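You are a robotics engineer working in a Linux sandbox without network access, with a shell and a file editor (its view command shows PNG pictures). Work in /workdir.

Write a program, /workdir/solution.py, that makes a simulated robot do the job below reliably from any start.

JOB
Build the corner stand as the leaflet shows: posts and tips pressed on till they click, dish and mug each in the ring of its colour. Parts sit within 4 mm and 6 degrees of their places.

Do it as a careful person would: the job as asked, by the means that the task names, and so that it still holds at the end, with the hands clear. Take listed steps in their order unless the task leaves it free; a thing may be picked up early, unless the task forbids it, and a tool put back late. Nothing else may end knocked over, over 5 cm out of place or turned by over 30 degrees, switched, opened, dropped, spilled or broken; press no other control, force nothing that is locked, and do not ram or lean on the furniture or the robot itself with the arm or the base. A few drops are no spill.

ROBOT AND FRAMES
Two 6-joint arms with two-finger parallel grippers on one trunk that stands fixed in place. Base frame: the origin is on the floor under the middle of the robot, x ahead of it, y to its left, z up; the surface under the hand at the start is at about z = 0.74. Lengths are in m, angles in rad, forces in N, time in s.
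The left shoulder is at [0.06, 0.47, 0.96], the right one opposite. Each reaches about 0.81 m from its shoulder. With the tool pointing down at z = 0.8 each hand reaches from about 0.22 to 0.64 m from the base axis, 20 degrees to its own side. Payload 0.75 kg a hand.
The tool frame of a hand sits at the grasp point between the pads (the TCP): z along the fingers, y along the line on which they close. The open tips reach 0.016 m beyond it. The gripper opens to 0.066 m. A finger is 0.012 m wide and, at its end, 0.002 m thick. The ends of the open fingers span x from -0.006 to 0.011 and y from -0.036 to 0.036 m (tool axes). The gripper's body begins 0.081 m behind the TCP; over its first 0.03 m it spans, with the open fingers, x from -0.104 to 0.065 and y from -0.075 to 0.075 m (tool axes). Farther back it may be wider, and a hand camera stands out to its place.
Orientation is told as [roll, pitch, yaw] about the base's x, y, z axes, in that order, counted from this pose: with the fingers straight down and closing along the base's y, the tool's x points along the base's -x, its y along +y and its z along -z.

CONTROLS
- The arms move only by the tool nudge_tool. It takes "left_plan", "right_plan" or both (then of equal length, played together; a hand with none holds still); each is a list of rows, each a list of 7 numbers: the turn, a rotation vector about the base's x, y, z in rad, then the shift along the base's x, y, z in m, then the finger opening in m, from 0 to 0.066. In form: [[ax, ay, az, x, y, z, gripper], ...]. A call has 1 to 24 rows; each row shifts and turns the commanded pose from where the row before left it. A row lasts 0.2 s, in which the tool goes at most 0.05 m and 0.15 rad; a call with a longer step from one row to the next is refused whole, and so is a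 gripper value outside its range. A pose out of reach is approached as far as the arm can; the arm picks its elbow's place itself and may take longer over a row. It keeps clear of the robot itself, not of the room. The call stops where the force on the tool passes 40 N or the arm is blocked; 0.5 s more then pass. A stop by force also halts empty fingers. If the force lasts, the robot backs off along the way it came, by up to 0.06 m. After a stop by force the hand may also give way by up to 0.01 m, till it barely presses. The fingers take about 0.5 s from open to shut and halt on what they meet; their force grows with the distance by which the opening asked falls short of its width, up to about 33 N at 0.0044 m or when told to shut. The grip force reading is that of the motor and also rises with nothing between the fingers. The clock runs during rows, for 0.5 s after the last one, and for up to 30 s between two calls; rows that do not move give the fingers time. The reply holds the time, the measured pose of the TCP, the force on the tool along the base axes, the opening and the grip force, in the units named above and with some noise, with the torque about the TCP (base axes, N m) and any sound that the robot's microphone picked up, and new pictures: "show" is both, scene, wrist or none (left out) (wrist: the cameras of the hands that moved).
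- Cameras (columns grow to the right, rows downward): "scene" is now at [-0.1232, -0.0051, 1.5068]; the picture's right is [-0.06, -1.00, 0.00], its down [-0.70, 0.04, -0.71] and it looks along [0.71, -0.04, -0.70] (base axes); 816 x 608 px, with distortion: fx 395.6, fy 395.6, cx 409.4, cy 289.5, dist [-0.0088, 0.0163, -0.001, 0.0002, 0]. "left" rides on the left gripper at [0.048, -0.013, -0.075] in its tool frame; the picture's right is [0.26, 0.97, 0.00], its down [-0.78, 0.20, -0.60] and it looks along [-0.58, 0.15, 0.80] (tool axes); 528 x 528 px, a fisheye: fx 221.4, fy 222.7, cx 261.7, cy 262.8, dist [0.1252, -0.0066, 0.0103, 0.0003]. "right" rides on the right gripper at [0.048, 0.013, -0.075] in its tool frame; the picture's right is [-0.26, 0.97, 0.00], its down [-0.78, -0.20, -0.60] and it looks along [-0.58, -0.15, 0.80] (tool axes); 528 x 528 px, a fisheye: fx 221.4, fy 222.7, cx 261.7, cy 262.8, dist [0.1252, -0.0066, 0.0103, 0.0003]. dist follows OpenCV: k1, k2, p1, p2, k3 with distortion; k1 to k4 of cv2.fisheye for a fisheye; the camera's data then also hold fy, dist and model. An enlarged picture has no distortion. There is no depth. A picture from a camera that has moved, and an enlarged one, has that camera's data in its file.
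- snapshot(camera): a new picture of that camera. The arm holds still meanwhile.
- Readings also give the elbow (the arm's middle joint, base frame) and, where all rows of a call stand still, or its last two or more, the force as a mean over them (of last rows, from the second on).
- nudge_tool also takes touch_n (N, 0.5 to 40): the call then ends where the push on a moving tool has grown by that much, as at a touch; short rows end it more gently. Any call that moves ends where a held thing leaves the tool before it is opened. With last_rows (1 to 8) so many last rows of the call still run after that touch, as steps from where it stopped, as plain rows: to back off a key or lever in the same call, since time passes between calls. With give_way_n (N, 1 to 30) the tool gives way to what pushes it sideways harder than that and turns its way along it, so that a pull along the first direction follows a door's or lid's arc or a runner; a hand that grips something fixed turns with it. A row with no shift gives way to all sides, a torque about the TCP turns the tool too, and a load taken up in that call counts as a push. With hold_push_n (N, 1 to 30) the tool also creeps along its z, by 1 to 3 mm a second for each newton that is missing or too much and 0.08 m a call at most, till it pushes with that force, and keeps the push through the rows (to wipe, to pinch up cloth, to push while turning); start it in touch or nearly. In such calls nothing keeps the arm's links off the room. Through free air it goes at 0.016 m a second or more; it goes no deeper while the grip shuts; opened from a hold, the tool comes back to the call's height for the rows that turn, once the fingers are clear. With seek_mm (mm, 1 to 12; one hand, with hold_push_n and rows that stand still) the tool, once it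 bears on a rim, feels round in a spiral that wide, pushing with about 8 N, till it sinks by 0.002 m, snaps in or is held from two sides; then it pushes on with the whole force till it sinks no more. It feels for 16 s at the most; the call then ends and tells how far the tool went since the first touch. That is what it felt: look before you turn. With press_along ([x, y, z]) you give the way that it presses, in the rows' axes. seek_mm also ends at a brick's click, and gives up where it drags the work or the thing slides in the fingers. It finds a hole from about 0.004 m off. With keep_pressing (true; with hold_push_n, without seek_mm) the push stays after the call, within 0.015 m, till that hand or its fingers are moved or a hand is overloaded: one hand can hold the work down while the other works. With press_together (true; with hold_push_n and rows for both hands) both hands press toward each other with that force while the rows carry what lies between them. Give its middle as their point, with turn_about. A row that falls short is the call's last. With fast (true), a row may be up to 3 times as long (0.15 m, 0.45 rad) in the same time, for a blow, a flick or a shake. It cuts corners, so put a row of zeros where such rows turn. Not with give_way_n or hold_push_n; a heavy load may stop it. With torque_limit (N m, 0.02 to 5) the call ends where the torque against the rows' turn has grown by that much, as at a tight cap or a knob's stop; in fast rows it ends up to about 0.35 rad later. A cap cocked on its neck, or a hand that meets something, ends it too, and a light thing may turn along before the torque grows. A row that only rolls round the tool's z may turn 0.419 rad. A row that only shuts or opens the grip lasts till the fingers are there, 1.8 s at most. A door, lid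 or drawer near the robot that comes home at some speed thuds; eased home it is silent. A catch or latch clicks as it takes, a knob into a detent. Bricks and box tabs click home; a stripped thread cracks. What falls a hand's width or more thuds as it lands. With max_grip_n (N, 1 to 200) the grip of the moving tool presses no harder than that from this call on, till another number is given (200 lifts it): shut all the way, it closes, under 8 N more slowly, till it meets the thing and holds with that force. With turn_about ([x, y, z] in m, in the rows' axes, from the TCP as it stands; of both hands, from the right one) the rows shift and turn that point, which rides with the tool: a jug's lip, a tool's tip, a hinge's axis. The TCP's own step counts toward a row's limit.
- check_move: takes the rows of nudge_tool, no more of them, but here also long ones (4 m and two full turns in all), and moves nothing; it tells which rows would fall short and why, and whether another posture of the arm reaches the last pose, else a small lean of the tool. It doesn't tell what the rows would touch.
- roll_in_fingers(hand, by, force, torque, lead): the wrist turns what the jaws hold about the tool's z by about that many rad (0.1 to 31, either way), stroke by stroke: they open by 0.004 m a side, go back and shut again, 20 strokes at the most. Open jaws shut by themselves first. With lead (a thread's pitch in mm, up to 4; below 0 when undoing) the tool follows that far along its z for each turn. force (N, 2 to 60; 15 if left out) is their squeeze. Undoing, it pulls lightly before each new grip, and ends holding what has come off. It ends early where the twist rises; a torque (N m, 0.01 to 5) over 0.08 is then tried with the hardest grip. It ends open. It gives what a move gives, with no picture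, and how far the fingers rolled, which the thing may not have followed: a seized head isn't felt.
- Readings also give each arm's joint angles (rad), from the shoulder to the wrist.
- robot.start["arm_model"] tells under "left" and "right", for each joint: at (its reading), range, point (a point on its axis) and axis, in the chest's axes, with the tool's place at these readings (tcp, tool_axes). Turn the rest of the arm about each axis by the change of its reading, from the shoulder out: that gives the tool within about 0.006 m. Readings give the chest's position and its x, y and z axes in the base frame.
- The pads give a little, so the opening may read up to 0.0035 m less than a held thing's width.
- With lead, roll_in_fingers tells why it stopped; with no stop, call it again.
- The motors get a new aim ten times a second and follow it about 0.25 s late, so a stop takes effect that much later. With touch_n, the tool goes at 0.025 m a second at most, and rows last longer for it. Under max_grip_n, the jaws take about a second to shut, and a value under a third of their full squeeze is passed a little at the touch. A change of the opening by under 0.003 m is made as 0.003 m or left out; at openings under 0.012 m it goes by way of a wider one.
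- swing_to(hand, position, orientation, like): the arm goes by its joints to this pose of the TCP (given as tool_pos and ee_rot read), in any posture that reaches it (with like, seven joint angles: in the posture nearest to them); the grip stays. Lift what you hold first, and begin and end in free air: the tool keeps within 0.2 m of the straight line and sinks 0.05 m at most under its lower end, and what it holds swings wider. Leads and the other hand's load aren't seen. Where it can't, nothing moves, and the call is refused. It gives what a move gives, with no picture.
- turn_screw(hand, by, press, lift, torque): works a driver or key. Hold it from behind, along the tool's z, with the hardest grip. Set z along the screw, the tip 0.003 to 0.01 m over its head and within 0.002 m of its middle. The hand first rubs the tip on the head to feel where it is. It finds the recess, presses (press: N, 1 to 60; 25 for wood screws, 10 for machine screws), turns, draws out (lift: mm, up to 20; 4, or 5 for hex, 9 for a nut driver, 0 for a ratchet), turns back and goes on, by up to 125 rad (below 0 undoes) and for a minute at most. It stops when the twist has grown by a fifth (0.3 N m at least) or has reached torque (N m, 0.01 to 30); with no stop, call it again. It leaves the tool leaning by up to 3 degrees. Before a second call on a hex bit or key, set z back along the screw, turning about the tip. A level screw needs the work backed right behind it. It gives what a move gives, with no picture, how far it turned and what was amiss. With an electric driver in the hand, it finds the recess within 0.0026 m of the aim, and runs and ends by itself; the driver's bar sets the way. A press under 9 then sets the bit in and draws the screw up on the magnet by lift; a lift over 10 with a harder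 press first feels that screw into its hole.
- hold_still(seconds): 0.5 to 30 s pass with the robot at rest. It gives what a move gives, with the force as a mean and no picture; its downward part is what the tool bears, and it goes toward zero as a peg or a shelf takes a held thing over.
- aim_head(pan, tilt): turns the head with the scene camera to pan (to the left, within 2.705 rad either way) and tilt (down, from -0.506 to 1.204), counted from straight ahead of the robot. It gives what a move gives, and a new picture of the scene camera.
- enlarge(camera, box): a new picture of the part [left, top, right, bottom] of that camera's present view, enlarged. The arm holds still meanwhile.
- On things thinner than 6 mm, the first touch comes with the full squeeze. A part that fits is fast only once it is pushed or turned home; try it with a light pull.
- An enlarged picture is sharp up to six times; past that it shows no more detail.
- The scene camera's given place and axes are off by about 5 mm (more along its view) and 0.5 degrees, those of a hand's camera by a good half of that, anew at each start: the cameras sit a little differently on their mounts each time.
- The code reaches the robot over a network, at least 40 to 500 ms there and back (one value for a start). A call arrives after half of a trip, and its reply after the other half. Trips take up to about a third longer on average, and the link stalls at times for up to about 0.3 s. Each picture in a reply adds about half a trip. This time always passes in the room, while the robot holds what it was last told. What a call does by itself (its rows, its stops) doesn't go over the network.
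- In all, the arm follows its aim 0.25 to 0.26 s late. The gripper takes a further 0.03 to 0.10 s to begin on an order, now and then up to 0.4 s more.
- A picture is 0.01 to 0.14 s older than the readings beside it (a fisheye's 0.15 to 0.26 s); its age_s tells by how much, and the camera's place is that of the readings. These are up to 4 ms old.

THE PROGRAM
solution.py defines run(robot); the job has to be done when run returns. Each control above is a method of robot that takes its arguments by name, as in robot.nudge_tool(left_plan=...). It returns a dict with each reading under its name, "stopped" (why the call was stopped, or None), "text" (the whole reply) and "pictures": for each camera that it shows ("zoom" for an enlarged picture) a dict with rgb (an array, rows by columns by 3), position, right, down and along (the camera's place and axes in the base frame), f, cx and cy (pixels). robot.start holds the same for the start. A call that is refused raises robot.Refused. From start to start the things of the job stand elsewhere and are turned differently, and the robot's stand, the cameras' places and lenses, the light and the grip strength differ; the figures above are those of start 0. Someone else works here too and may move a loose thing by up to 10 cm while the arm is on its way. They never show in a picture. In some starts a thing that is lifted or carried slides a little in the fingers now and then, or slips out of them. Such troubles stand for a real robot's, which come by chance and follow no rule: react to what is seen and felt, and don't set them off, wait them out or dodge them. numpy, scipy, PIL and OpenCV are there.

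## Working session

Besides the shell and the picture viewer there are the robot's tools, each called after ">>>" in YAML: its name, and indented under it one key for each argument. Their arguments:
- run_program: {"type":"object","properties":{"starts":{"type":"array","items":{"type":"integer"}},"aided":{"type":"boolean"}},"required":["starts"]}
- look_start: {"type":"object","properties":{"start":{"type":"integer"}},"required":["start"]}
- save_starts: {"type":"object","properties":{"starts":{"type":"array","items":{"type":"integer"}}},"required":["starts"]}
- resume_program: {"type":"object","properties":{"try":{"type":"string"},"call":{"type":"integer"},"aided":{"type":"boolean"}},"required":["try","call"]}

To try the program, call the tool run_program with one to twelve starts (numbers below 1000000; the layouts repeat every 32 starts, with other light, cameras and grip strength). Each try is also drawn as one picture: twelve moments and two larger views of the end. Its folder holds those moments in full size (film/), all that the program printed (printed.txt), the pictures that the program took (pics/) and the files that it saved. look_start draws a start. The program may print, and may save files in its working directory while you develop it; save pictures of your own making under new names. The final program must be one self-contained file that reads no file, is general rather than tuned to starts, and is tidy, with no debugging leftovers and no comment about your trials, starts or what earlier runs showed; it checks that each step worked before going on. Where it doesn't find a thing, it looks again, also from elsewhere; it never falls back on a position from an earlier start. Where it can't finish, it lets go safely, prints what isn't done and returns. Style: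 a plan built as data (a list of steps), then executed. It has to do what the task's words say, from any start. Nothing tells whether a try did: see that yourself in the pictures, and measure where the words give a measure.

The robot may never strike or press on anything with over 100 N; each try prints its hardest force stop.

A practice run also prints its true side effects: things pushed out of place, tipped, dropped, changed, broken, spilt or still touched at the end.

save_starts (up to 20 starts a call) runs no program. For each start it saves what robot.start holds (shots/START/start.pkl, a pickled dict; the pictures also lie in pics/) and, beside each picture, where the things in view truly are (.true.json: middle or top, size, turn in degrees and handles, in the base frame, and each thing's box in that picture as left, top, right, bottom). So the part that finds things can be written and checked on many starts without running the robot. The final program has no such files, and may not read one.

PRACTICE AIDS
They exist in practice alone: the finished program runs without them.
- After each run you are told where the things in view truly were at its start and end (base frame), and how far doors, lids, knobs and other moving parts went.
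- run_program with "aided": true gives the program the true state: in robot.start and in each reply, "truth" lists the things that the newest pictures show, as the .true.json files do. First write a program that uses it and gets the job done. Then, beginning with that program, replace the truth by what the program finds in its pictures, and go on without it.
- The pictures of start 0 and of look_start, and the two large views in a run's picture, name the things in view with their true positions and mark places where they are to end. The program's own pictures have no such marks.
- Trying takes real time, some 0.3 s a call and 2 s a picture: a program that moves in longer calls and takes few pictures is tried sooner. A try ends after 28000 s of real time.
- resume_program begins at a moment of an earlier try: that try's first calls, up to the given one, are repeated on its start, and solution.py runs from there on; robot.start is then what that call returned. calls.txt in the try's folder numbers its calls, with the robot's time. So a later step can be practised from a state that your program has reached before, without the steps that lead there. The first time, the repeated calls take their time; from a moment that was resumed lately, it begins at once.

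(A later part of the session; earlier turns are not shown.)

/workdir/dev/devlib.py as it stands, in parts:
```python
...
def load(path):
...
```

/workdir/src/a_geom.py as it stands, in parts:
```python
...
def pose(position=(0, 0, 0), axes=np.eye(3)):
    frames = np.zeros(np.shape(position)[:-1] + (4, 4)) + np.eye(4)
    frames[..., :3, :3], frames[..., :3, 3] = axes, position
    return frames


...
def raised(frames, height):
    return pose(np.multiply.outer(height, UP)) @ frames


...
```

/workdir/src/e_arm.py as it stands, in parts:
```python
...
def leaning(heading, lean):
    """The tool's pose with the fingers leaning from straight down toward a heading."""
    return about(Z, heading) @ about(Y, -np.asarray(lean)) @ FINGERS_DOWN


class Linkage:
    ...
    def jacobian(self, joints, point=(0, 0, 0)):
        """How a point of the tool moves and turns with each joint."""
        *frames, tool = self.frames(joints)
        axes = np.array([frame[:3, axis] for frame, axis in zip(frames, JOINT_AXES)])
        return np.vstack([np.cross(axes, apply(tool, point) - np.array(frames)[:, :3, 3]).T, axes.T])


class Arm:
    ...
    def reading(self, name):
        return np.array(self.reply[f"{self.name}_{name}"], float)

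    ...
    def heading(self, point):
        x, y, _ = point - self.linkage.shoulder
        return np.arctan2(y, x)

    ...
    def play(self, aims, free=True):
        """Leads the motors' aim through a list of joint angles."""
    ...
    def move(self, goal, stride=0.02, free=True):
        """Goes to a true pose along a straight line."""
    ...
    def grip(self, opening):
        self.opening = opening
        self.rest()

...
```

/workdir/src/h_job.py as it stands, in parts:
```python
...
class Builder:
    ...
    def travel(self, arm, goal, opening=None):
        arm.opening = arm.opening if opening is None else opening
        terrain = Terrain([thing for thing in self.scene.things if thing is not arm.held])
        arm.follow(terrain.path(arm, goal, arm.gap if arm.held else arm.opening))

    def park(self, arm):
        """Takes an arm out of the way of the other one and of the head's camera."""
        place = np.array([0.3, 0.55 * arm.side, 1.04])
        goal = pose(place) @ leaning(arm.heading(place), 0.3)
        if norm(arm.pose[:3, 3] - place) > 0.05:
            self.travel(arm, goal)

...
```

```bash
cd /workdir; cat > dev/patch.py <<'EOF'
def prepare(self):
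    arm=self.arms[1]; rng=np.random.default_rng(0); D=[]
    self.park(arm); arm.grip(0)
    for lean,off in((0.6,0.0),(0.7,0.9),(0.6,-0.8)):
        p=np.array([0.5,-0.52,0.775]); g=pose(p)@leaning(arm.heading(p)+off,lean)
        self.travel(arm,g); arm.move(raised(g,-0.02),free=False); a0=arm.aim; q0=arm.joints
        for k in range(22):
            F=np.array([0,0,1])*rng.uniform(8,26); F[:2]=F[2]*rng.uniform(-.3,.3,2)
            J=arm.linkage.jacobian(arm.joints,(0.005,0,0.0155))
            aim=arm.joints+arm.sag-J[:3].T@F/np.array([60,250,230,40,90,20])+np.sign(-J[:3].T@F)*SLACK
            arm.play(np.linspace(arm.aim,aim,3)[1:],free=False)
            J=arm.linkage.jacobian(arm.joints); D.append((arm.aim-arm.joints-arm.sag,-J.T@np.r_[arm.reading('ft_force'),arm.reading('torque')],arm.joints))
        arm.play([arm.joints+arm.sag],free=False); arm.move(raised(g,0.03))
    pickle.dump(D,open('/workdir/dev/stiff.pk','wb'))
    raise SystemExit
Builder.prepare=prepare
EOF
echo '{"patch":1}' > dev/cfg.json
```

```text
(no output)
```

>>> run_program:
  starts: [0]
  aided: true

```text
start 0: the program ran to its end; ended at 5 s after 2 calls; force stops 0; side effects: none; picture: runs/020_start0/film.png
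truly, at the start (base frame, m): marble stand base middle [0.444, -0.011, 0.756], turned -78.0 degrees; soap shelf middle [0.342, 0.22, 0.759], turned -90.0 degrees; mug shelf middle [0.512, 0.22, 0.758], turned -90.0 degrees; round soap dish middle [0.545, -0.211, 0.757], turned -87.0 degrees; tooth mug middle [0.668, -0.289, 0.777], turned -143.0 degrees; bamboo post middle [0.462, -0.203, 0.792], turned -87.0 degrees; bamboo post middle [0.465, -0.258, 0.792], turned -87.0 degrees; bamboo post middle [0.467, -0.313, 0.792], turned -87.0 degrees; bamboo post middle [0.397, -0.206, 0.792], turned -87.0 degrees; bamboo post middle [0.4, -0.261, 0.792], turned -87.0 degrees; bamboo post middle [0.403, -0.316, 0.792], turned -87.0 degrees; post tip middle [0.283, -0.27, 0.756], turned -163.0 degrees; post tip middle [0.359, -0.204, 0.756], turned 147.0 degrees; post tip middle [0.364, -0.324, 0.756], turned 146.0 degrees; black shelf tray middle [0.427, 0.22, 0.745], turned -90.0 degrees; black post tray middle [0.43, -0.26, 0.747], turned -87.0 degrees
truly, at the end (base frame, m): marble stand base middle [0.444, -0.011, 0.756], turned -78.0 degrees; soap shelf middle [0.342, 0.22, 0.759], turned -90.0 degrees; mug shelf middle [0.512, 0.22, 0.758], turned -90.0 degrees; round soap dish middle [0.545, -0.211, 0.757], turned -87.0 degrees; tooth mug middle [0.668, -0.289, 0.777], turned -143.0 degrees; bamboo post middle [0.462, -0.203, 0.792], turned -87.0 degrees; bamboo post middle [0.465, -0.258, 0.792], turned -87.0 degrees; bamboo post middle [0.467, -0.313, 0.792], turned -87.0 degrees; bamboo post middle [0.397, -0.206, 0.792], turned -87.0 degrees; bamboo post middle [0.4, -0.261, 0.792], turned -87.0 degrees; bamboo post middle [0.403, -0.316, 0.792], turned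 -87.0 degrees; post tip middle [0.283, -0.27, 0.756], turned -163.0 degrees; post tip middle [0.359, -0.204, 0.756], turned 147.0 degrees; post tip middle [0.364, -0.324, 0.756], turned 146.0 degrees; black shelf tray middle [0.427, 0.22, 0.745], turned -90.0 degrees; black post tray middle [0.43, -0.26, 0.747], turned -87.0 degrees
CRASH le "src/h_job.py", line 261, in run
  File "src/h_job.py", line 246, in build
  File "<string>", line 6, in prepare
  File "src/h_job.py", line 54, in travel
    Js=[];Jg=[];w=[];er=[]
           ^^^^^^^^^^^^^^^
  File "src/g_routes.py", line 133, in path
core.Trouble: the right arm has no free way
```

```bash
cd /workdir; tail -n 5 runs/020_start0/dev.log | cut -c1-200; python3 - <<'EOF'
import pickle,numpy as np
np.set_printoptions(precision=2,suppress=True,linewidth=200)
D=pickle.load(open('dev/stiff.pk','rb')); lag,tau,q=map(np.array,zip(*D))
for g in range(3):
    s=slice(22*g,22*g+22); print('q',q[s][0],q[s][-1])
    for j in range(6): print('  ',j,'K',np.polyfit(lag[s,j],tau[s,j],1),'Kinv %.0f'%(1/np.polyfit(tau[s,j],lag[s,j],1)[0]),'r %.2f'%np.corrcoef(lag[s,j],tau[s,j])[0,1],'tau',tau[s,j].min().round(1),tau[s,j].max().round(1))
EOF
```

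```text
           ^^^^^^^^^^^^^^^
  File "src/g_routes.py", line 133, in path
core.Trouble: the right arm has no free way

  2    4 endTraceback (most recent call last):
  File "<stdin>", line 3, in <module>
FileNotFoundError: [Errno 2] No such file or directory: 'dev/stiff.pk'
```

```bash
cd /workdir && wc -l src/*.py dev/runner.py && ls
```

```text
   87 src/a_geom.py
  174 src/b_solids.py
  121 src/c_shapes.py
  289 src/d_vision.py
  223 src/e_arm.py
  218 src/f_scene.py
  209 src/g_routes.py
  261 src/h_job.py
   61 dev/runner.py
 1643 total
dev
old
pics
runs
shots
solution.py
src
start0
```

```bash
cd /workdir && cat src/a_geom.py src/b_solids.py src/c_shapes.py
```

```text
import functools
import itertools
from typing import NamedTuple

import cv2
import numpy as np
from scipy.linalg import block_diag
from scipy.ndimage import gaussian_filter1d
from scipy.spatial import ConvexHull
from scipy.spatial.transform import Rotation


class Trouble(Exception):
    """A step did not go as planned."""


# ----------------------------------------------------------------------------
# Poses (4 x 4 matrices in the base frame)
# ----------------------------------------------------------------------------

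X, Y, Z = range(3)
UP = np.array([0.0, 0.0, 1.0])
CUBE = np.array(list(itertools.product((-1, 1), repeat=3)))
DISC = np.mgrid[-1:1:21j, -1:1:21j].reshape(2, -1).T
inv, norm = np.linalg.inv, np.linalg.norm


def turn(vector):
    return cv2.Rodrigues(np.array(vector, float))[0]


def pose(position=(0, 0, 0), axes=np.eye(3)):
    frames = np.zeros(np.shape(position)[:-1] + (4, 4)) + np.eye(4)
    frames[..., :3, :3], frames[..., :3, 3] = axes, position
    return frames


def about(axis, angles):
    """Turns about the X, Y or Z axis."""
    frames = np.zeros(np.shape(angles) + (4, 4)) + np.eye(4)
    a, b = (axis + 1) % 3, (axis + 2) % 3
    frames[..., a, a] = frames[..., b, b] = np.cos(angles)
    frames[..., b, a], frames[..., a, b] = np.sin(angles), -np.sin(angles)
    return frames


def all_round(count):
    return about(Z, np.arange(count) * 2 * np.pi / count)


def raised(frames, height):
    return pose(np.multiply.outer(height, UP)) @ frames


def apply(frames, points):
    points = np.asarray(points, float)
    if frames.ndim == 2:
        return points @ frames[:3, :3].T + frames[:3, 3]
    return points @ np.swapaxes(frames[:, :3, :3], 1, 2) + frames[:, None, :3, 3]


def twisted(frame, twist):
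    """The frame shifted by twist[:3] and turned by twist[3:] about its origin."""
    return pose(frame[:3, 3] + twist[:3], turn(twist[3:]) @ frame[:3, :3])


def twist_between(start, goal):
    return np.r_[goal[:3, 3] - start[:3, 3], Rotation.from_matrix(goal[:3, :3] @ start[:3, :3].T).as_rotvec()]


def unit(vectors):
    vectors = np.asarray(vectors, float)
    return vectors / np.maximum(norm(vectors, axis=-1, keepdims=True), 1e-12)


def swing(a, b):
    """The shortest turn that takes direction a to direction b."""
    axis = np.cross(a, b)
    return turn(unit(axis) * np.arctan2(norm(axis), np.dot(a, b)))


def spread(shift, tilt, height=None, yaw=None):
    """The covariance of a twist."""
    return np.diag(np.array([shift, shift, shift if height is None else height,
                             tilt, tilt, tilt if yaw is None else yaw]) ** 2)




# ----------------------------------------------------------------------------
# Solids: they cast rays, give their edges and tell how near a point is
# ----------------------------------------------------------------------------

# How each material looks: brightness, orange against blue, green.
LOOKS = {
    "table": (0.62, 0.18, 0.03), "tray": (0.52, 0.0, 0.0), "marble": (0.63, 0.02, 0.0),
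    "white": (0.65, 0.01, 0.0), "bamboo": (0.57, 0.32, 0.02), "end grain": (0.6, 0.25, 0.02),
    "steel": (0.56, 0.02, 0.0), "ferrule": (0.45, 0.0, 0.0), "blue": (0.58, -0.33, -0.02), "green": (0.55, 0.02, 0.26),
    "robot": (0.42, 0.0, 0.0), "finger": (0.45, 0.04, 0.0), "paper": (0.63, 0.04, 0.01), "room": (0.60, 0.04, 0.0),
    "table or tray": (0.57, 0.09, 0.015)}
MATERIAL = {name: number for number, name in enumerate(LOOKS)}
LOOK = np.array(list(LOOKS.values()))
WOODEN = np.isin(list(LOOKS), ("table", "bamboo", "end grain"))


class Lathe:
    """A body of revolution about an upright axis; the profile lists (radius, height, material)."""

    def __init__(self, profile, centre=(0.0, 0.0)):
        self.centre = np.array([*centre, 0.0])
        self.r, self.z = np.array([p[:2] for p in profile], float).T
        self.materials = [MATERIAL[p[2]] for p in profile[1:]]

    def bands(self):
        return zip(self.r[:-1], self.z[:-1], self.r[1:], self.z[1:], self.materials)

    def corners(self):
        reach = self.r.max()
        return self.centre + list(itertools.product((-reach, reach), (-reach, reach),
                                                    (self.z.min(), self.z.max())))

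    def cast(self, eye, rays):
        ex, ey, ez = eye - self.centre
        dx, dy, dz = rays.T
        depth, seen = np.full(len(rays), np.inf), np.zeros(len(rays), int)
        for r0, z0, r1, z1, material in self.bands():
            with np.errstate(all="ignore"):
                if z0 == z1:
                    t = (z0 - ez) / dz
                    r = np.hypot(ex + t * dx, ey + t * dy)
                    hits = [(t, (r - r0) * (r - r1) <= 0)]
                else:
                    slope = (r1 - r0) / (z1 - z0)
                    r = r0 + slope * (ez - z0)
                    a = dx * dx + dy * dy - (slope * dz) ** 2
                    b = ex * dx + ey * dy - r * slope * dz
                    root = np.sqrt(b * b - a * (ex * ex + ey * ey - r * r))
                    hits = [(t, (ez + t * dz - z0) * (ez + t * dz - z1) <= 0)
                            for t in ((-b - root) / a, (-b + root) / a)]
                for t, within in hits:
                    nearer = within & (t > 0) & (t < depth)
                    depth[nearer], seen[nearer] = t[nearer], material
        return depth, seen

    def edges(self, eye, spacing):
        """Points and directions along the rings and along the outline as seen from eye."""
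        for r, z in set(zip(self.r, self.z)):
            if r > 0:
                angle = np.linspace(0, 2 * np.pi, max(12, int(2 * np.pi * r / spacing)), False)
                out = np.stack([np.cos(angle), np.sin(angle), 0 * angle], -1)
                yield self.centre + r * out + z * UP, np.cross(UP, out)
        ex, ey, ez = eye - self.centre
        for r0, z0, r1, z1, _ in self.bands():
            if z0 == z1:
                continue
            slope = (r1 - r0) / (z1 - z0)
            cosine = (r0 + slope * (ez - z0)) / max(np.hypot(ex, ey), 1e-9)
            count = int(abs(z1 - z0) / spacing)
            if abs(cosine) < 1 and count:
                share = ((np.arange(count) + 0.5) / count)[:, None]
                for side in (-1, 1):
                    angle = np.arctan2(ey, ex) + side * np.arccos(cosine)
                    out = np.array([np.cos(angle), np.sin(angle), 0.0])
                    a, b = r0 * out + z0 * UP, r1 * out + z1 * UP
                    yield self.centre + a + share * (b - a), np.tile(unit(b - a), (count, 1))


class Block:
    """The convex hull of some points; a hollow is a second block cut out of it from above."""

    def __init__(self, points, material, outlines=(), hollow=None):
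        self.points = np.array(points, float)
        self.planes = np.unique(ConvexHull(self.points).equations.round(7), axis=0)
        self.material, self.outlines, self.hollow = MATERIAL[material], outlines, hollow

    def corners(self):
        return self.points

    def crossing(self, eye, rays):
        """Where the rays enter and leave the hull."""
        height = self.planes[:, :3] @ eye + self.planes[:, 3]
        rate = rays @ self.planes[:, :3].T
        t = -height / np.where(rate == 0, 1e-12, rate)
        return np.where(rate < 0, t, -np.inf).max(1), np.where(rate >= 0, t, np.inf).min(1)

    def cast(self, eye, rays):
        enter, leave = self.crossing(eye, rays)
        if self.hollow:
            start, end = self.hollow.crossing(eye, rays)
            enter = np.where((start <= enter) & (enter < end), end, enter)
        return np.where((0 < enter) & (enter < leave), enter, np.inf), np.full(len(rays), self.material)

    def edges(self, eye, spacing):
        for line in self.outlines:
            for a, b in zip(line[:-1], line[1:]):
                count = max(1, round(norm(b - a) / spacing))
                share = ((np.arange(count) + 0.5) / count)[:, None]
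                yield a + share * (b - a), np.tile(unit(b - a), (count, 1))


def box(x, y, z, material):
    return Block(list(itertools.product(x, y, z)), material)


def level(outline, z):
    return np.c_[outline, np.full(len(outline), z)]


class Thing:
    """A rigid body with a pose; it moves with its holder, a hand or the part that it sits on."""

    def __init__(self, kind, frame, solids=None):
        self.kind, self.pose, self.holder = kind, frame, None
        self.reshape(solids or SHAPES[kind])

    def reshape(self, solids):
        self.solids = solids
        corners = np.vstack([solid.corners() for solid in solids])
        self.middle = (corners.min(0) + corners.max(0)) / 2
        self.size = norm(corners - self.middle, axis=1).max()

    @property
    def place(self):
        return self.pose[:3, 3]

    @property
    def centre(self):
        return apply(self.pose, self.middle)

    @property
    def in_hand(self):
        return self.holder is not None and self.holder.kind == "hand"

    def moves_with(self, body):
        return body is self or (self.holder is not None and self.holder.moves_with(body))


def cast(things, eye, rays):
    """For each ray: how far it goes, the material it meets and the index of that thing."""
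    depth = np.full(len(rays), np.inf)
    material, owner = np.full(len(rays), MATERIAL["room"]), np.full(len(rays), -1)
    for index, thing in enumerate(things):
        offset = thing.centre - eye
        near = np.flatnonzero(offset @ offset - np.maximum(rays @ offset, 0) ** 2 < thing.size ** 2)
        if not len(near):
            continue
        local_eye, local_rays = apply(inv(thing.pose), eye), rays[near] @ thing.pose[:3, :3]
        for solid in thing.solids:
            t, seen = solid.cast(local_eye, local_rays)
            nearer = t < depth[near]
            which = near[nearer]
            depth[which], material[which], owner[which] = t[nearer], seen[nearer], index
    return depth, material, owner


def heights(things, spots):
    """For each spot on the table: how high the things over it reach, and the index of the topmost one."""
    eye = np.array([0.5, 0.0, 1000.0])
    rays = unit(level(spots, TABLE_TOP) - eye)
    depth, _, owner = cast(things, eye, rays)
    return np.maximum(eye[2] + rays[:, 2] * depth, TABLE_TOP), owner


# ----------------------------------------------------------------------------
# The things of the job. A thing's origin lies in its underside: on the axis of
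# a round one, and at the square corner of the base and the shelves.
# ----------------------------------------------------------------------------

TABLE_TOP = 0.74
G = dict(R=0.14, feet=0.0025, slab=0.0194, pa=0.014, pb=0.1235, pegr=0.0049, pegc=0.0016,
         fer=0.012, wood=0.085, pinr=0.004, pinc=0.001,
         sin=0.0, s0=0.009, sf=0.012, st=0.024, wall=0.003, ringh=0.006, bx=0.0637, bi=0.0301, bo=0.0334,
         gi=0.0262, go=0.0293, footr=0.01, disc=0.0146,
         t0=0.009, tz1=0.007, t2=0.01, tz2=0.0145, t3=0.0079, hole=0.0045, tz3=0.0197,
         dr=0.028, di=0.025, dz=0.0225, d0=0.002, mr=0.0238, mi=0.0212, mz=0.0735, m0=0.0015,
         tl=0.171, tw=0.095, th=0.007, tb=0.005, lrun=0.142, lw=0.21, lz=0.003, lh=0.265)
SLAB_TOP, POST_RISE, SHELF_FLOOR, STUD_FOOT = 0.020, 0.085, 0.012, 0.017
PEGS = [(G["pa"], G["pa"]), (G["pa"], G["pb"]), (G["pb"], G["pa"])]
RING = (G["bx"], G["bx"])


def quadrant(inset=0.0):
    """The outline of the base and the shelves, moved inward by inset."""
    points = np.vstack([(0, 0), G["R"] * about(Z, np.linspace(0, np.pi / 2, 13))[:, :2, X]])
    after = unit(np.roll(points, -1, 0) - points)[:, ::-1] * [-1, 1]
    before = np.roll(after, 1, 0)
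    return points + inset * (after + before) / (1 + (after * before).sum(1, keepdims=True))


def slab(material, outline, sections, hollow=None):
    """A block through an outline at several (inset, height)."""
    loops = [level(outline(inset), z)[np.r_[0:len(outline(0)), 0]] for inset, z in sections]
    return Block(np.vstack(loops), material, loops, hollow)


def turned(material, profile, centre=(0.0, 0.0)):
    return Lathe([(r, z, material) for r, z in profile], centre)


def make_shapes():
    g = type("g", (), G)
    pegs = [(g.pa, g.pa), (g.pb, g.pa), (g.pa, g.pb)]

    def shelf(colour, inner, outer, stud, top):
        floor, rim = g.sf, g.sf + g.ringh
        return [slab("white", quadrant, [(g.sin, g.s0), (g.sin, g.st)], slab("white", quadrant, [(g.wall, floor), (g.wall, 0.07)])),
                turned(colour, [(outer, floor), (outer, rim), (inner, rim), (inner, floor)], (g.bx, g.bx)),
                *[turned("white", [(0, 0), (g.footr, 0), (g.footr, g.disc), (stud, g.disc), (stud, top), (0, top)], peg)
                  for peg in pegs]]

    def tray_outline(inset):
        corners = np.array([(1, 1), (-1, 1), (-1, -1), (1, -1)]) * (g.tl - 0.012, g.tw - 0.012)
        angles = np.add.outer(np.arange(4), (0, 0.5, 1)).ravel() * np.pi / 2
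        return np.repeat(corners, 3, 0) + (0.012 - inset) * about(Z, angles)[:, :2, X]

    sheet = np.array([(g.lrun, g.lw, g.lh), (0, g.lw, g.lz), (0, -g.lw, g.lz), (g.lrun, -g.lw, g.lh)])
    return {
        "table": [box((0.15, 1.1), (-0.8, 0.9), (-0.03, 0), "table")],
        "tray": [slab("tray", tray_outline, [(0.006, 0), (0, g.tb), (0, g.th), (0.0045, 0.011)], slab("tray", tray_outline, [(0.007, 0.005), (0.007, 0.06)]))],
        "tray pin": [turned("tray", [(0.005, 0), (0.005, 0.009), (0, 0.009)])],
        "leaflet": [Block(np.vstack([sheet, sheet + (0.0002, 0, 0)]), "paper", [sheet])],
        "base": [slab("marble", quadrant, [(0, g.feet), (0, g.slab)]),
                 *[turned("steel", [(g.pegr, g.slab), (g.pegr, 0.032 - g.pegc), (g.pegr - g.pegc, 0.032), (0, 0.032)], peg)
                   for peg in pegs]],
        "soap shelf": shelf("blue", g.bi, g.bo, 0.005, 0.029),
        "mug shelf": shelf("green", g.gi, g.go, 0.004, 0.026),
        "post": [Lathe([(0, 0, None), (0.009, 0, "ferrule"), (0.009, g.fer, "ferrule"), (0.009, g.wood, "bamboo"),
                        (g.pinr, g.wood, "bamboo"), (g.pinr, 0.094 - g.pinc, "steel"), (g.pinr - g.pinc, 0.094, "steel"),
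                        (0, 0.094, "steel")])],
        "tip": [Lathe([(0, 0, None), (g.hole, 0, "ferrule"), (g.t0, 0, "end grain"), (g.t0, g.tz1, "bamboo"),
                       (g.t2, g.tz2, "bamboo"), (g.t3, g.tz3, "bamboo"), (0, 0.022, "end grain")])],
        "dish": [turned("blue", [(0, g.d0), (g.dr, g.d0), (g.dr, g.dz), (g.di, g.dz), (g.di, 0.004), (0, 0.004)])],
        "mug": [turned("green", [(0, g.m0), (g.mr, g.m0), (g.mr, g.mz), (g.mi, g.mz), (g.mi, 0.005), (0, 0.005)])]}


SHAPES = make_shapes()
STOCK = {"tray": 2, "leaflet": 1, "soap shelf": 1, "mug shelf": 1, "base": 1, "post": 6, "mug": 1, "dish": 1, "tip": 3}
ROUND = ("post", "tip", "dish", "mug")
PARTS = ("base", "soap shelf", "mug shelf", *ROUND)
LYING_RADIUS = {"post": 0.009, "tip": 0.0095, "mug": 0.024}


def upright(kind, count):
    """Poses of a thing that stands with its middle over the origin, turned all round."""
    return all_round(count) @ pose(-Thing(kind, pose()).middle * (1, 1, 0))


def lying(kind, count):
    """Poses of a round thing that lies with its middle over the origin, turned all round."""
    return raised(all_round(count) @ about(Y, np.pi / 2) @ pose(-Thing(kind, pose()).middle), LYING_RADIUS[kind])


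# ----------------------------------------------------------------------------
# The robot's own shape
# ----------------------------------------------------------------------------

# Sections through a finger in the tool's frame: its extent in x, its extent outward from the gap, and z.
FINGER = [((-0.0015, 0.0082), (0.0005, 0.0023), 0.0155), ((-0.0138, 0.0156), (0.0037, 0.017), -0.02),
          ((-0.029, 0.029), (0.006, 0.028), -0.05), ((-0.029, 0.029), (0.007, 0.029), -0.08)]


def finger_sections(side, gap):
    return [np.array([(x, side * (gap / 2 + y), z) for x in xs for y in ys]) for xs, ys, z in FINGER]


def fingertips(gap, material):
    return [Block(np.vstack([end, root]), material, [np.array([root[3], end[3], end[2], end[0], root[0]])])
            for end, root, *_ in (finger_sections(side, gap) for side in (-1, 1))]


def hand_solids(side, gap):
    camera = -0.013 * side
    return [*fingertips(gap, "robot"),
            *[Block(np.vstack(finger_sections(finger, gap)[1:]), "robot") for finger in (-1, 1)],
            box((-0.02, 0.02), (-0.076, 0.076), (-0.108, -0.079), "robot"),
            box((-0.035, 0.035), (-0.038, 0.038), (-0.23, -0.09), "robot"),
            box((-0.115, -0.035), (-0.024, 0.024), (-0.147, -0.098), "robot"),
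            box((0.04, 0.066), (camera - 0.012, camera + 0.012), (-0.095, -0.07), "robot")]


def limb_solids(joints):
    return [Block(np.vstack([a + 0.033 * CUBE, b + 0.033 * CUBE]), "robot") for a, b in zip(joints, joints[1:])]
```

```bash
cd /workdir && cat src/e_arm.py
```

```text
# ----------------------------------------------------------------------------
# The arms
# ----------------------------------------------------------------------------

OPEN = 0.066
ROW_SHIFT, ROW_TURN, MAX_ROWS = 0.045, 0.135, 24
FINGERS_DOWN = about(Y, np.pi)

# Waist, shoulder, elbow, forearm roll, wrist and tool roll: all zero with the arm stretched straight ahead.
JOINT_AXES = (Z, Y, Y, X, Y, X)
JOINT_LOW = np.array([-2.0, -2.7, 0.45, -2.9, 0.22, -2.9])
JOINT_HIGH = np.array([2.0, -0.17, 2.7, 2.9, 2.12, 2.9])
SLACK = np.array([1.4, 11.0, 5.0, 2.2, 2.8, 1.8]) * 1e-3  # half of each joint's friction band, rad
STIFFNESS = np.array([43.0, 265.0, 227.0, 10.0, 37.0, 10.4])  # of each joint's motor, N m per rad


def leaning(heading, lean):
    """The tool's pose with the fingers leaning from straight down toward a heading."""
    return about(Z, heading) @ about(Y, -np.asarray(lean)) @ FINGERS_DOWN


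class Linkage:
    """The kinematics of an arm."""

    def __init__(self, model, chest):
        joints = np.array([*np.array(model["point"])[[1, 3, 5]], model["tcp"]]) + chest
        self.shoulder = joints[0]
        self.upper, self.fore, self.hand = norm(np.diff(joints, axis=0), axis=1)

    def frames(self, joints):
        """The frame at each joint, and last that of the tool."""
        frames = [pose(self.shoulder)]
        for axis, angle, length in zip(JOINT_AXES, joints.T, (0, self.upper, self.fore, 0, 0, self.hand)):
            frames.append(frames[-1] @ about(axis, angle) @ pose((length, 0, 0)))
        return frames[:-1] + [frames[-1] @ about(Y, np.pi / 2)]

    def tool(self, joints):
        return self.frames(joints)[-1]

    def joints(self, tools, least_bend=0.0):
        """The joint angles for poses of the tool; a pose out of reach is drawn in toward the shoulder."""
        x, y, z = (tools[..., :3, 3] - self.hand * tools[..., :3, Z] - self.shoulder).T
        cosine = (x * x + y * y + z * z - self.upper ** 2 - self.fore ** 2) / (2 * self.upper * self.fore)
        waist, bend = np.arctan2(y, x), np.arccos(np.clip(cosine, -1, np.cos(least_bend)))
        pitch = -np.arctan2(z, np.hypot(x, y)) - np.arctan2(np.sin(bend), self.upper / self.fore + np.cos(bend))
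        wrist = about(Y, -pitch - bend) @ about(Z, -waist) @ tools @ about(Y, -np.pi / 2)
        return np.stack([waist, pitch, bend, np.arctan2(wrist[..., 1, 0], -wrist[..., 2, 0]),
                         np.arccos(np.clip(wrist[..., 0, 0], -1, 1)),
                         np.arctan2(wrist[..., 0, 1], wrist[..., 0, 2])], -1)

    def jacobian(self, joints, point=(0, 0, 0)):
        """How a point of the tool moves and turns with each joint."""
        *frames, tool = self.frames(joints)
        axes = np.array([frame[:3, axis] for frame, axis in zip(frames, JOINT_AXES)])
        return np.vstack([np.cross(axes, apply(tool, point) - np.array(frames)[:, :3, 3]).T, axes.T])


class Arm:
    """One arm. Its `pose` is where the tool truly is: the readings, corrected by what the cameras saw."""

    def __init__(self, robot, name):
        self.robot, self.name, self.side = robot, name, 1 if name == "left" else -1
        self.linkage = Linkage(robot.start["arm_model"][name], np.array(robot.start["chest position"]))
        # The errors of the readings: in the joints, in the shoulder's place, in the tool's frame,
        # and one in the tool's frame that wanders as the arm moves.
        self.error, self.wander = np.zeros(21), spread(0.0012, 0.007)
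        self.covariance = block_diag(np.diag(np.square([0.025, 0.01, 0.015, 0.06, 0.03, 0.03, 0.008, 0.008, 0.003])),
                                     spread(0.003, 0.012), self.wander)
        self.hand, self.limbs = (Thing(kind, pose(), hand_solids(self.side, OPEN)) for kind in ("hand", "limbs"))
        self.held, self.clicked, self.joints = None, False, np.zeros(6)
        self.read(robot.start)
        self.camera = Rig(inv(self.pose) @ camera_pose(robot.start["pictures"][name]))
        # The motors' aim lies beyond the joints by a sag, and by the friction band on the side last taken up.
        self.aim, self.sag, self.slack, self.opening = self.joints, np.zeros(6), np.zeros(6), OPEN

    @property
    def pose(self):
        return self.hand.pose

    def reading(self, name):
        return np.array(self.reply[f"{self.name}_{name}"], float)

    def read(self, reply):
        self.reply = reply
        self.clicked |= "snap" in str(reply.get("heard"))
        axes = Rotation.from_euler("xyz", self.reading("ee_rot")).as_matrix()
        joints = self.linkage.joints(pose(self.reading("tool_pos"), axes) @ FINGERS_DOWN)
        kept = np.exp(-norm(joints - self.joints))
        fade = np.r_[np.ones(15), np.full(6, kept)]
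        self.error, self.covariance = fade * self.error, np.outer(fade, fade) * self.covariance
        self.covariance[15:, 15:] += (1 - kept ** 2) * self.wander
        self.joints, self.gap = joints, float(self.reading("finger_gap"))
        before, self.hand.pose = self.pose, self.true_pose(joints)
        if self.held:
            self.held.pose = self.pose @ inv(before) @ self.held.pose
        self.hand.reshape(hand_solids(self.side, self.gap))
        self.limbs.reshape(limb_solids([frame[:3, 3] for frame in self.linkage.frames(joints + self.error[:6])[1:4]]))

    def tool_error(self):
        return twisted(pose(), self.error[9:15] + self.error[15:])

    def true_pose(self, joints):
        return pose(self.error[6:9]) @ self.linkage.tool(joints + self.error[:6]) @ self.tool_error()

    def joints_for(self, goals, least_bend=0.0):
        tools = pose(-self.error[6:9]) @ goals @ inv(self.tool_error())
        return self.linkage.joints(tools, least_bend + self.error[2]) - self.error[:6]

    def heading(self, point):
        x, y, _ = point - self.linkage.shoulder
        return np.arctan2(y, x)

    def error_slopes(self):
        axes = block_diag(self.pose[:3, :3], self.pose[:3, :3])
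        return np.hstack([self.linkage.jacobian(self.joints + self.error[:6]), np.eye(6, 3), axes, axes])

    def doubt(self):
        """The covariance of the tool's true pose."""
        slopes = self.error_slopes()
        return slopes @ self.covariance @ slopes.T + spread(0.0002, 0.001)

    def looseness(self, slide):
        """The covariance of the held thing's pose; it slides between the pads more readily than across them."""
        axes, lever = self.pose[:3, :3], self.held.place - self.pose[:3, 3]
        carry = np.block([[axes, np.cross(axes.T, lever).T], [np.zeros((3, 3)), axes]])
        return carry @ np.diag(np.square([slide, 0.0007, slide, 0.025, 20 * slide, 0.025])) @ carry.T

    def learn(self, doubt_left):
        """Takes over a pose of the hand that was found in a picture."""
        slopes, doubt = self.error_slopes(), self.doubt()
        gain = self.covariance @ slopes.T @ inv(doubt)
        for _ in range(3):
            self.error = self.error + gain @ twist_between(self.true_pose(self.joints), self.pose)
        self.error[15:] += slopes[:, 15:].T @ twist_between(self.true_pose(self.joints), self.pose)
        self.covariance = self.covariance - gain @ (doubt - doubt_left) @ gain.T

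    def play(self, aims, free=True):
        """Leads the motors' aim through a list of joint angles."""
        rows, before = [], self.joints
        for aim in aims:
            twist = twist_between(self.linkage.tool(self.aim), self.linkage.tool(aim))
            count = int(max(norm(twist[:3]) / ROW_SHIFT, norm(twist[3:]) / ROW_TURN)) + 1
            rows += [[*map(float, np.roll(twist / count, 3)), float(self.opening)]] * count
            self.aim = aim
        for first in range(0, len(rows), MAX_ROWS):
            self.read(self.robot.nudge_tool(**{f"{self.name}_plan": rows[first:first + MAX_ROWS]}))
            stop = self.reply["stopped"] or next((key for key in self.reply if "out of reach" in key), None)
            if stop:
                self.aim, self.slack = self.joints + self.sag + self.strain(), np.zeros(6)
                raise Trouble(f"the {self.name} arm stopped: {stop}")
        if free:
            lag, moved = self.aim - self.joints - self.sag, self.joints - before
            excess = lag - np.where(moved * self.slack > 0.002, self.slack * SLACK, np.clip(lag, -SLACK, SLACK))
            self.sag = self.sag + excess * (1.0 if norm(moved) > 0.15 else 0.5)

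    def strain(self):
        """How far the motors' aim lies beyond the joints, going by the force that is read."""
        load = np.r_[self.reading("ft_force"), self.reading("torque")]
        return -self.linkage.jacobian(self.joints).T @ load / STIFFNESS

    def aims_along(self, path):
        """The aims that lead through a list of joint angles, with each joint's friction band taken up."""
        aims = []
        for joints, target in zip([self.joints, *path], path):
            self.slack = np.where(abs(target - joints) > 2e-4, np.sign(target - joints), self.slack)
            aims.append(target + self.sag + self.slack * SLACK)
        return aims

    def follow(self, path, free=True):
        """Goes through a list of joint angles and comes to rest gently."""
        *path, last, end = [self.joints, *path]
        self.play(self.aims_along([*path, last, *easing(last, end)][1:]), free)

    def move(self, goal, stride=0.02, free=True):
        """Goes to a true pose along a straight line."""
        twist = twist_between(self.pose, goal)
        count = int(max(norm(twist[:3]) / stride, norm(twist[3:]) / 0.08)) + 1
        line = np.array([twisted(self.pose, twist * k / count) for k in range(1, count + 1)])
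        path = self.joints_for(line, JOINT_LOW[2] - 0.05)
        if abs(np.diff([self.joints, *path], axis=0)).max() > 0.8:
            raise Trouble(f"the {self.name} wrist cannot follow a straight line here")
        self.follow(path, free)

    def settle(self, goal, point, across=0.0007, angle=0.025, tries=4):
        """Brings a point of the tool to where it would be at the goal, as nearly as a few small steps can."""
        tolerance = np.array([across, across, 0.002, angle, angle, angle])
        for _ in range(tries):
            miss = twist_between(self.pose @ pose(point), goal @ pose(point))
            if norm(miss[:2]) < across and (abs(miss) < tolerance).all():
                return
            jacobian = self.linkage.jacobian(self.joints + self.error[:6], point)
            step = self.least_step(jacobian / tolerance[:, None], miss / tolerance)
            self.play(easing(self.aim, np.where(step == 0, self.aim, self.aims_along([self.joints + step])[0])))

    def least_step(self, jacobian, miss):
        """The joints' step for a small miss; a joint turns back through its friction band only if it must."""
        choices = []
        for still in itertools.product((False, True), repeat=2):
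            moving, step = ~np.array([False, *still, False, False, False]), np.zeros(6)
            step[moving] = np.linalg.lstsq(jacobian[:, moving], miss, rcond=None)[0]
            scatter = moving * (0.0003 + 0.15 * abs(step) + 0.1 * SLACK * abs(np.sign(step) - self.slack))
            choices.append((norm(jacobian @ step - miss) ** 2 + norm(jacobian * scatter) ** 2, step))
        return min(choices, key=lambda choice: choice[0])[1]

    def press(self, goal, point, force):
        """Holds the tool at the goal and presses down with a force that acts at a point of the tool."""
        levers = -self.linkage.jacobian(self.joints + self.error[:6], point)[Z]
        self.slack = np.clip(levers / 0.05, -1, 1) * (force > 0)
        aim = self.joints_for(goal) + self.sag + self.slack * SLACK + force * levers / STIFFNESS
        self.play(np.linspace(self.aim, aim, 5)[1:], free=False)

    def grip(self, opening):
        self.opening = opening
        self.rest()

    def rest(self):
        self.play([self.aim], free=False)


def easing(start, end):
    return [start + share * (end - start) for share in (0.6, 0.9, 1.0)]
```

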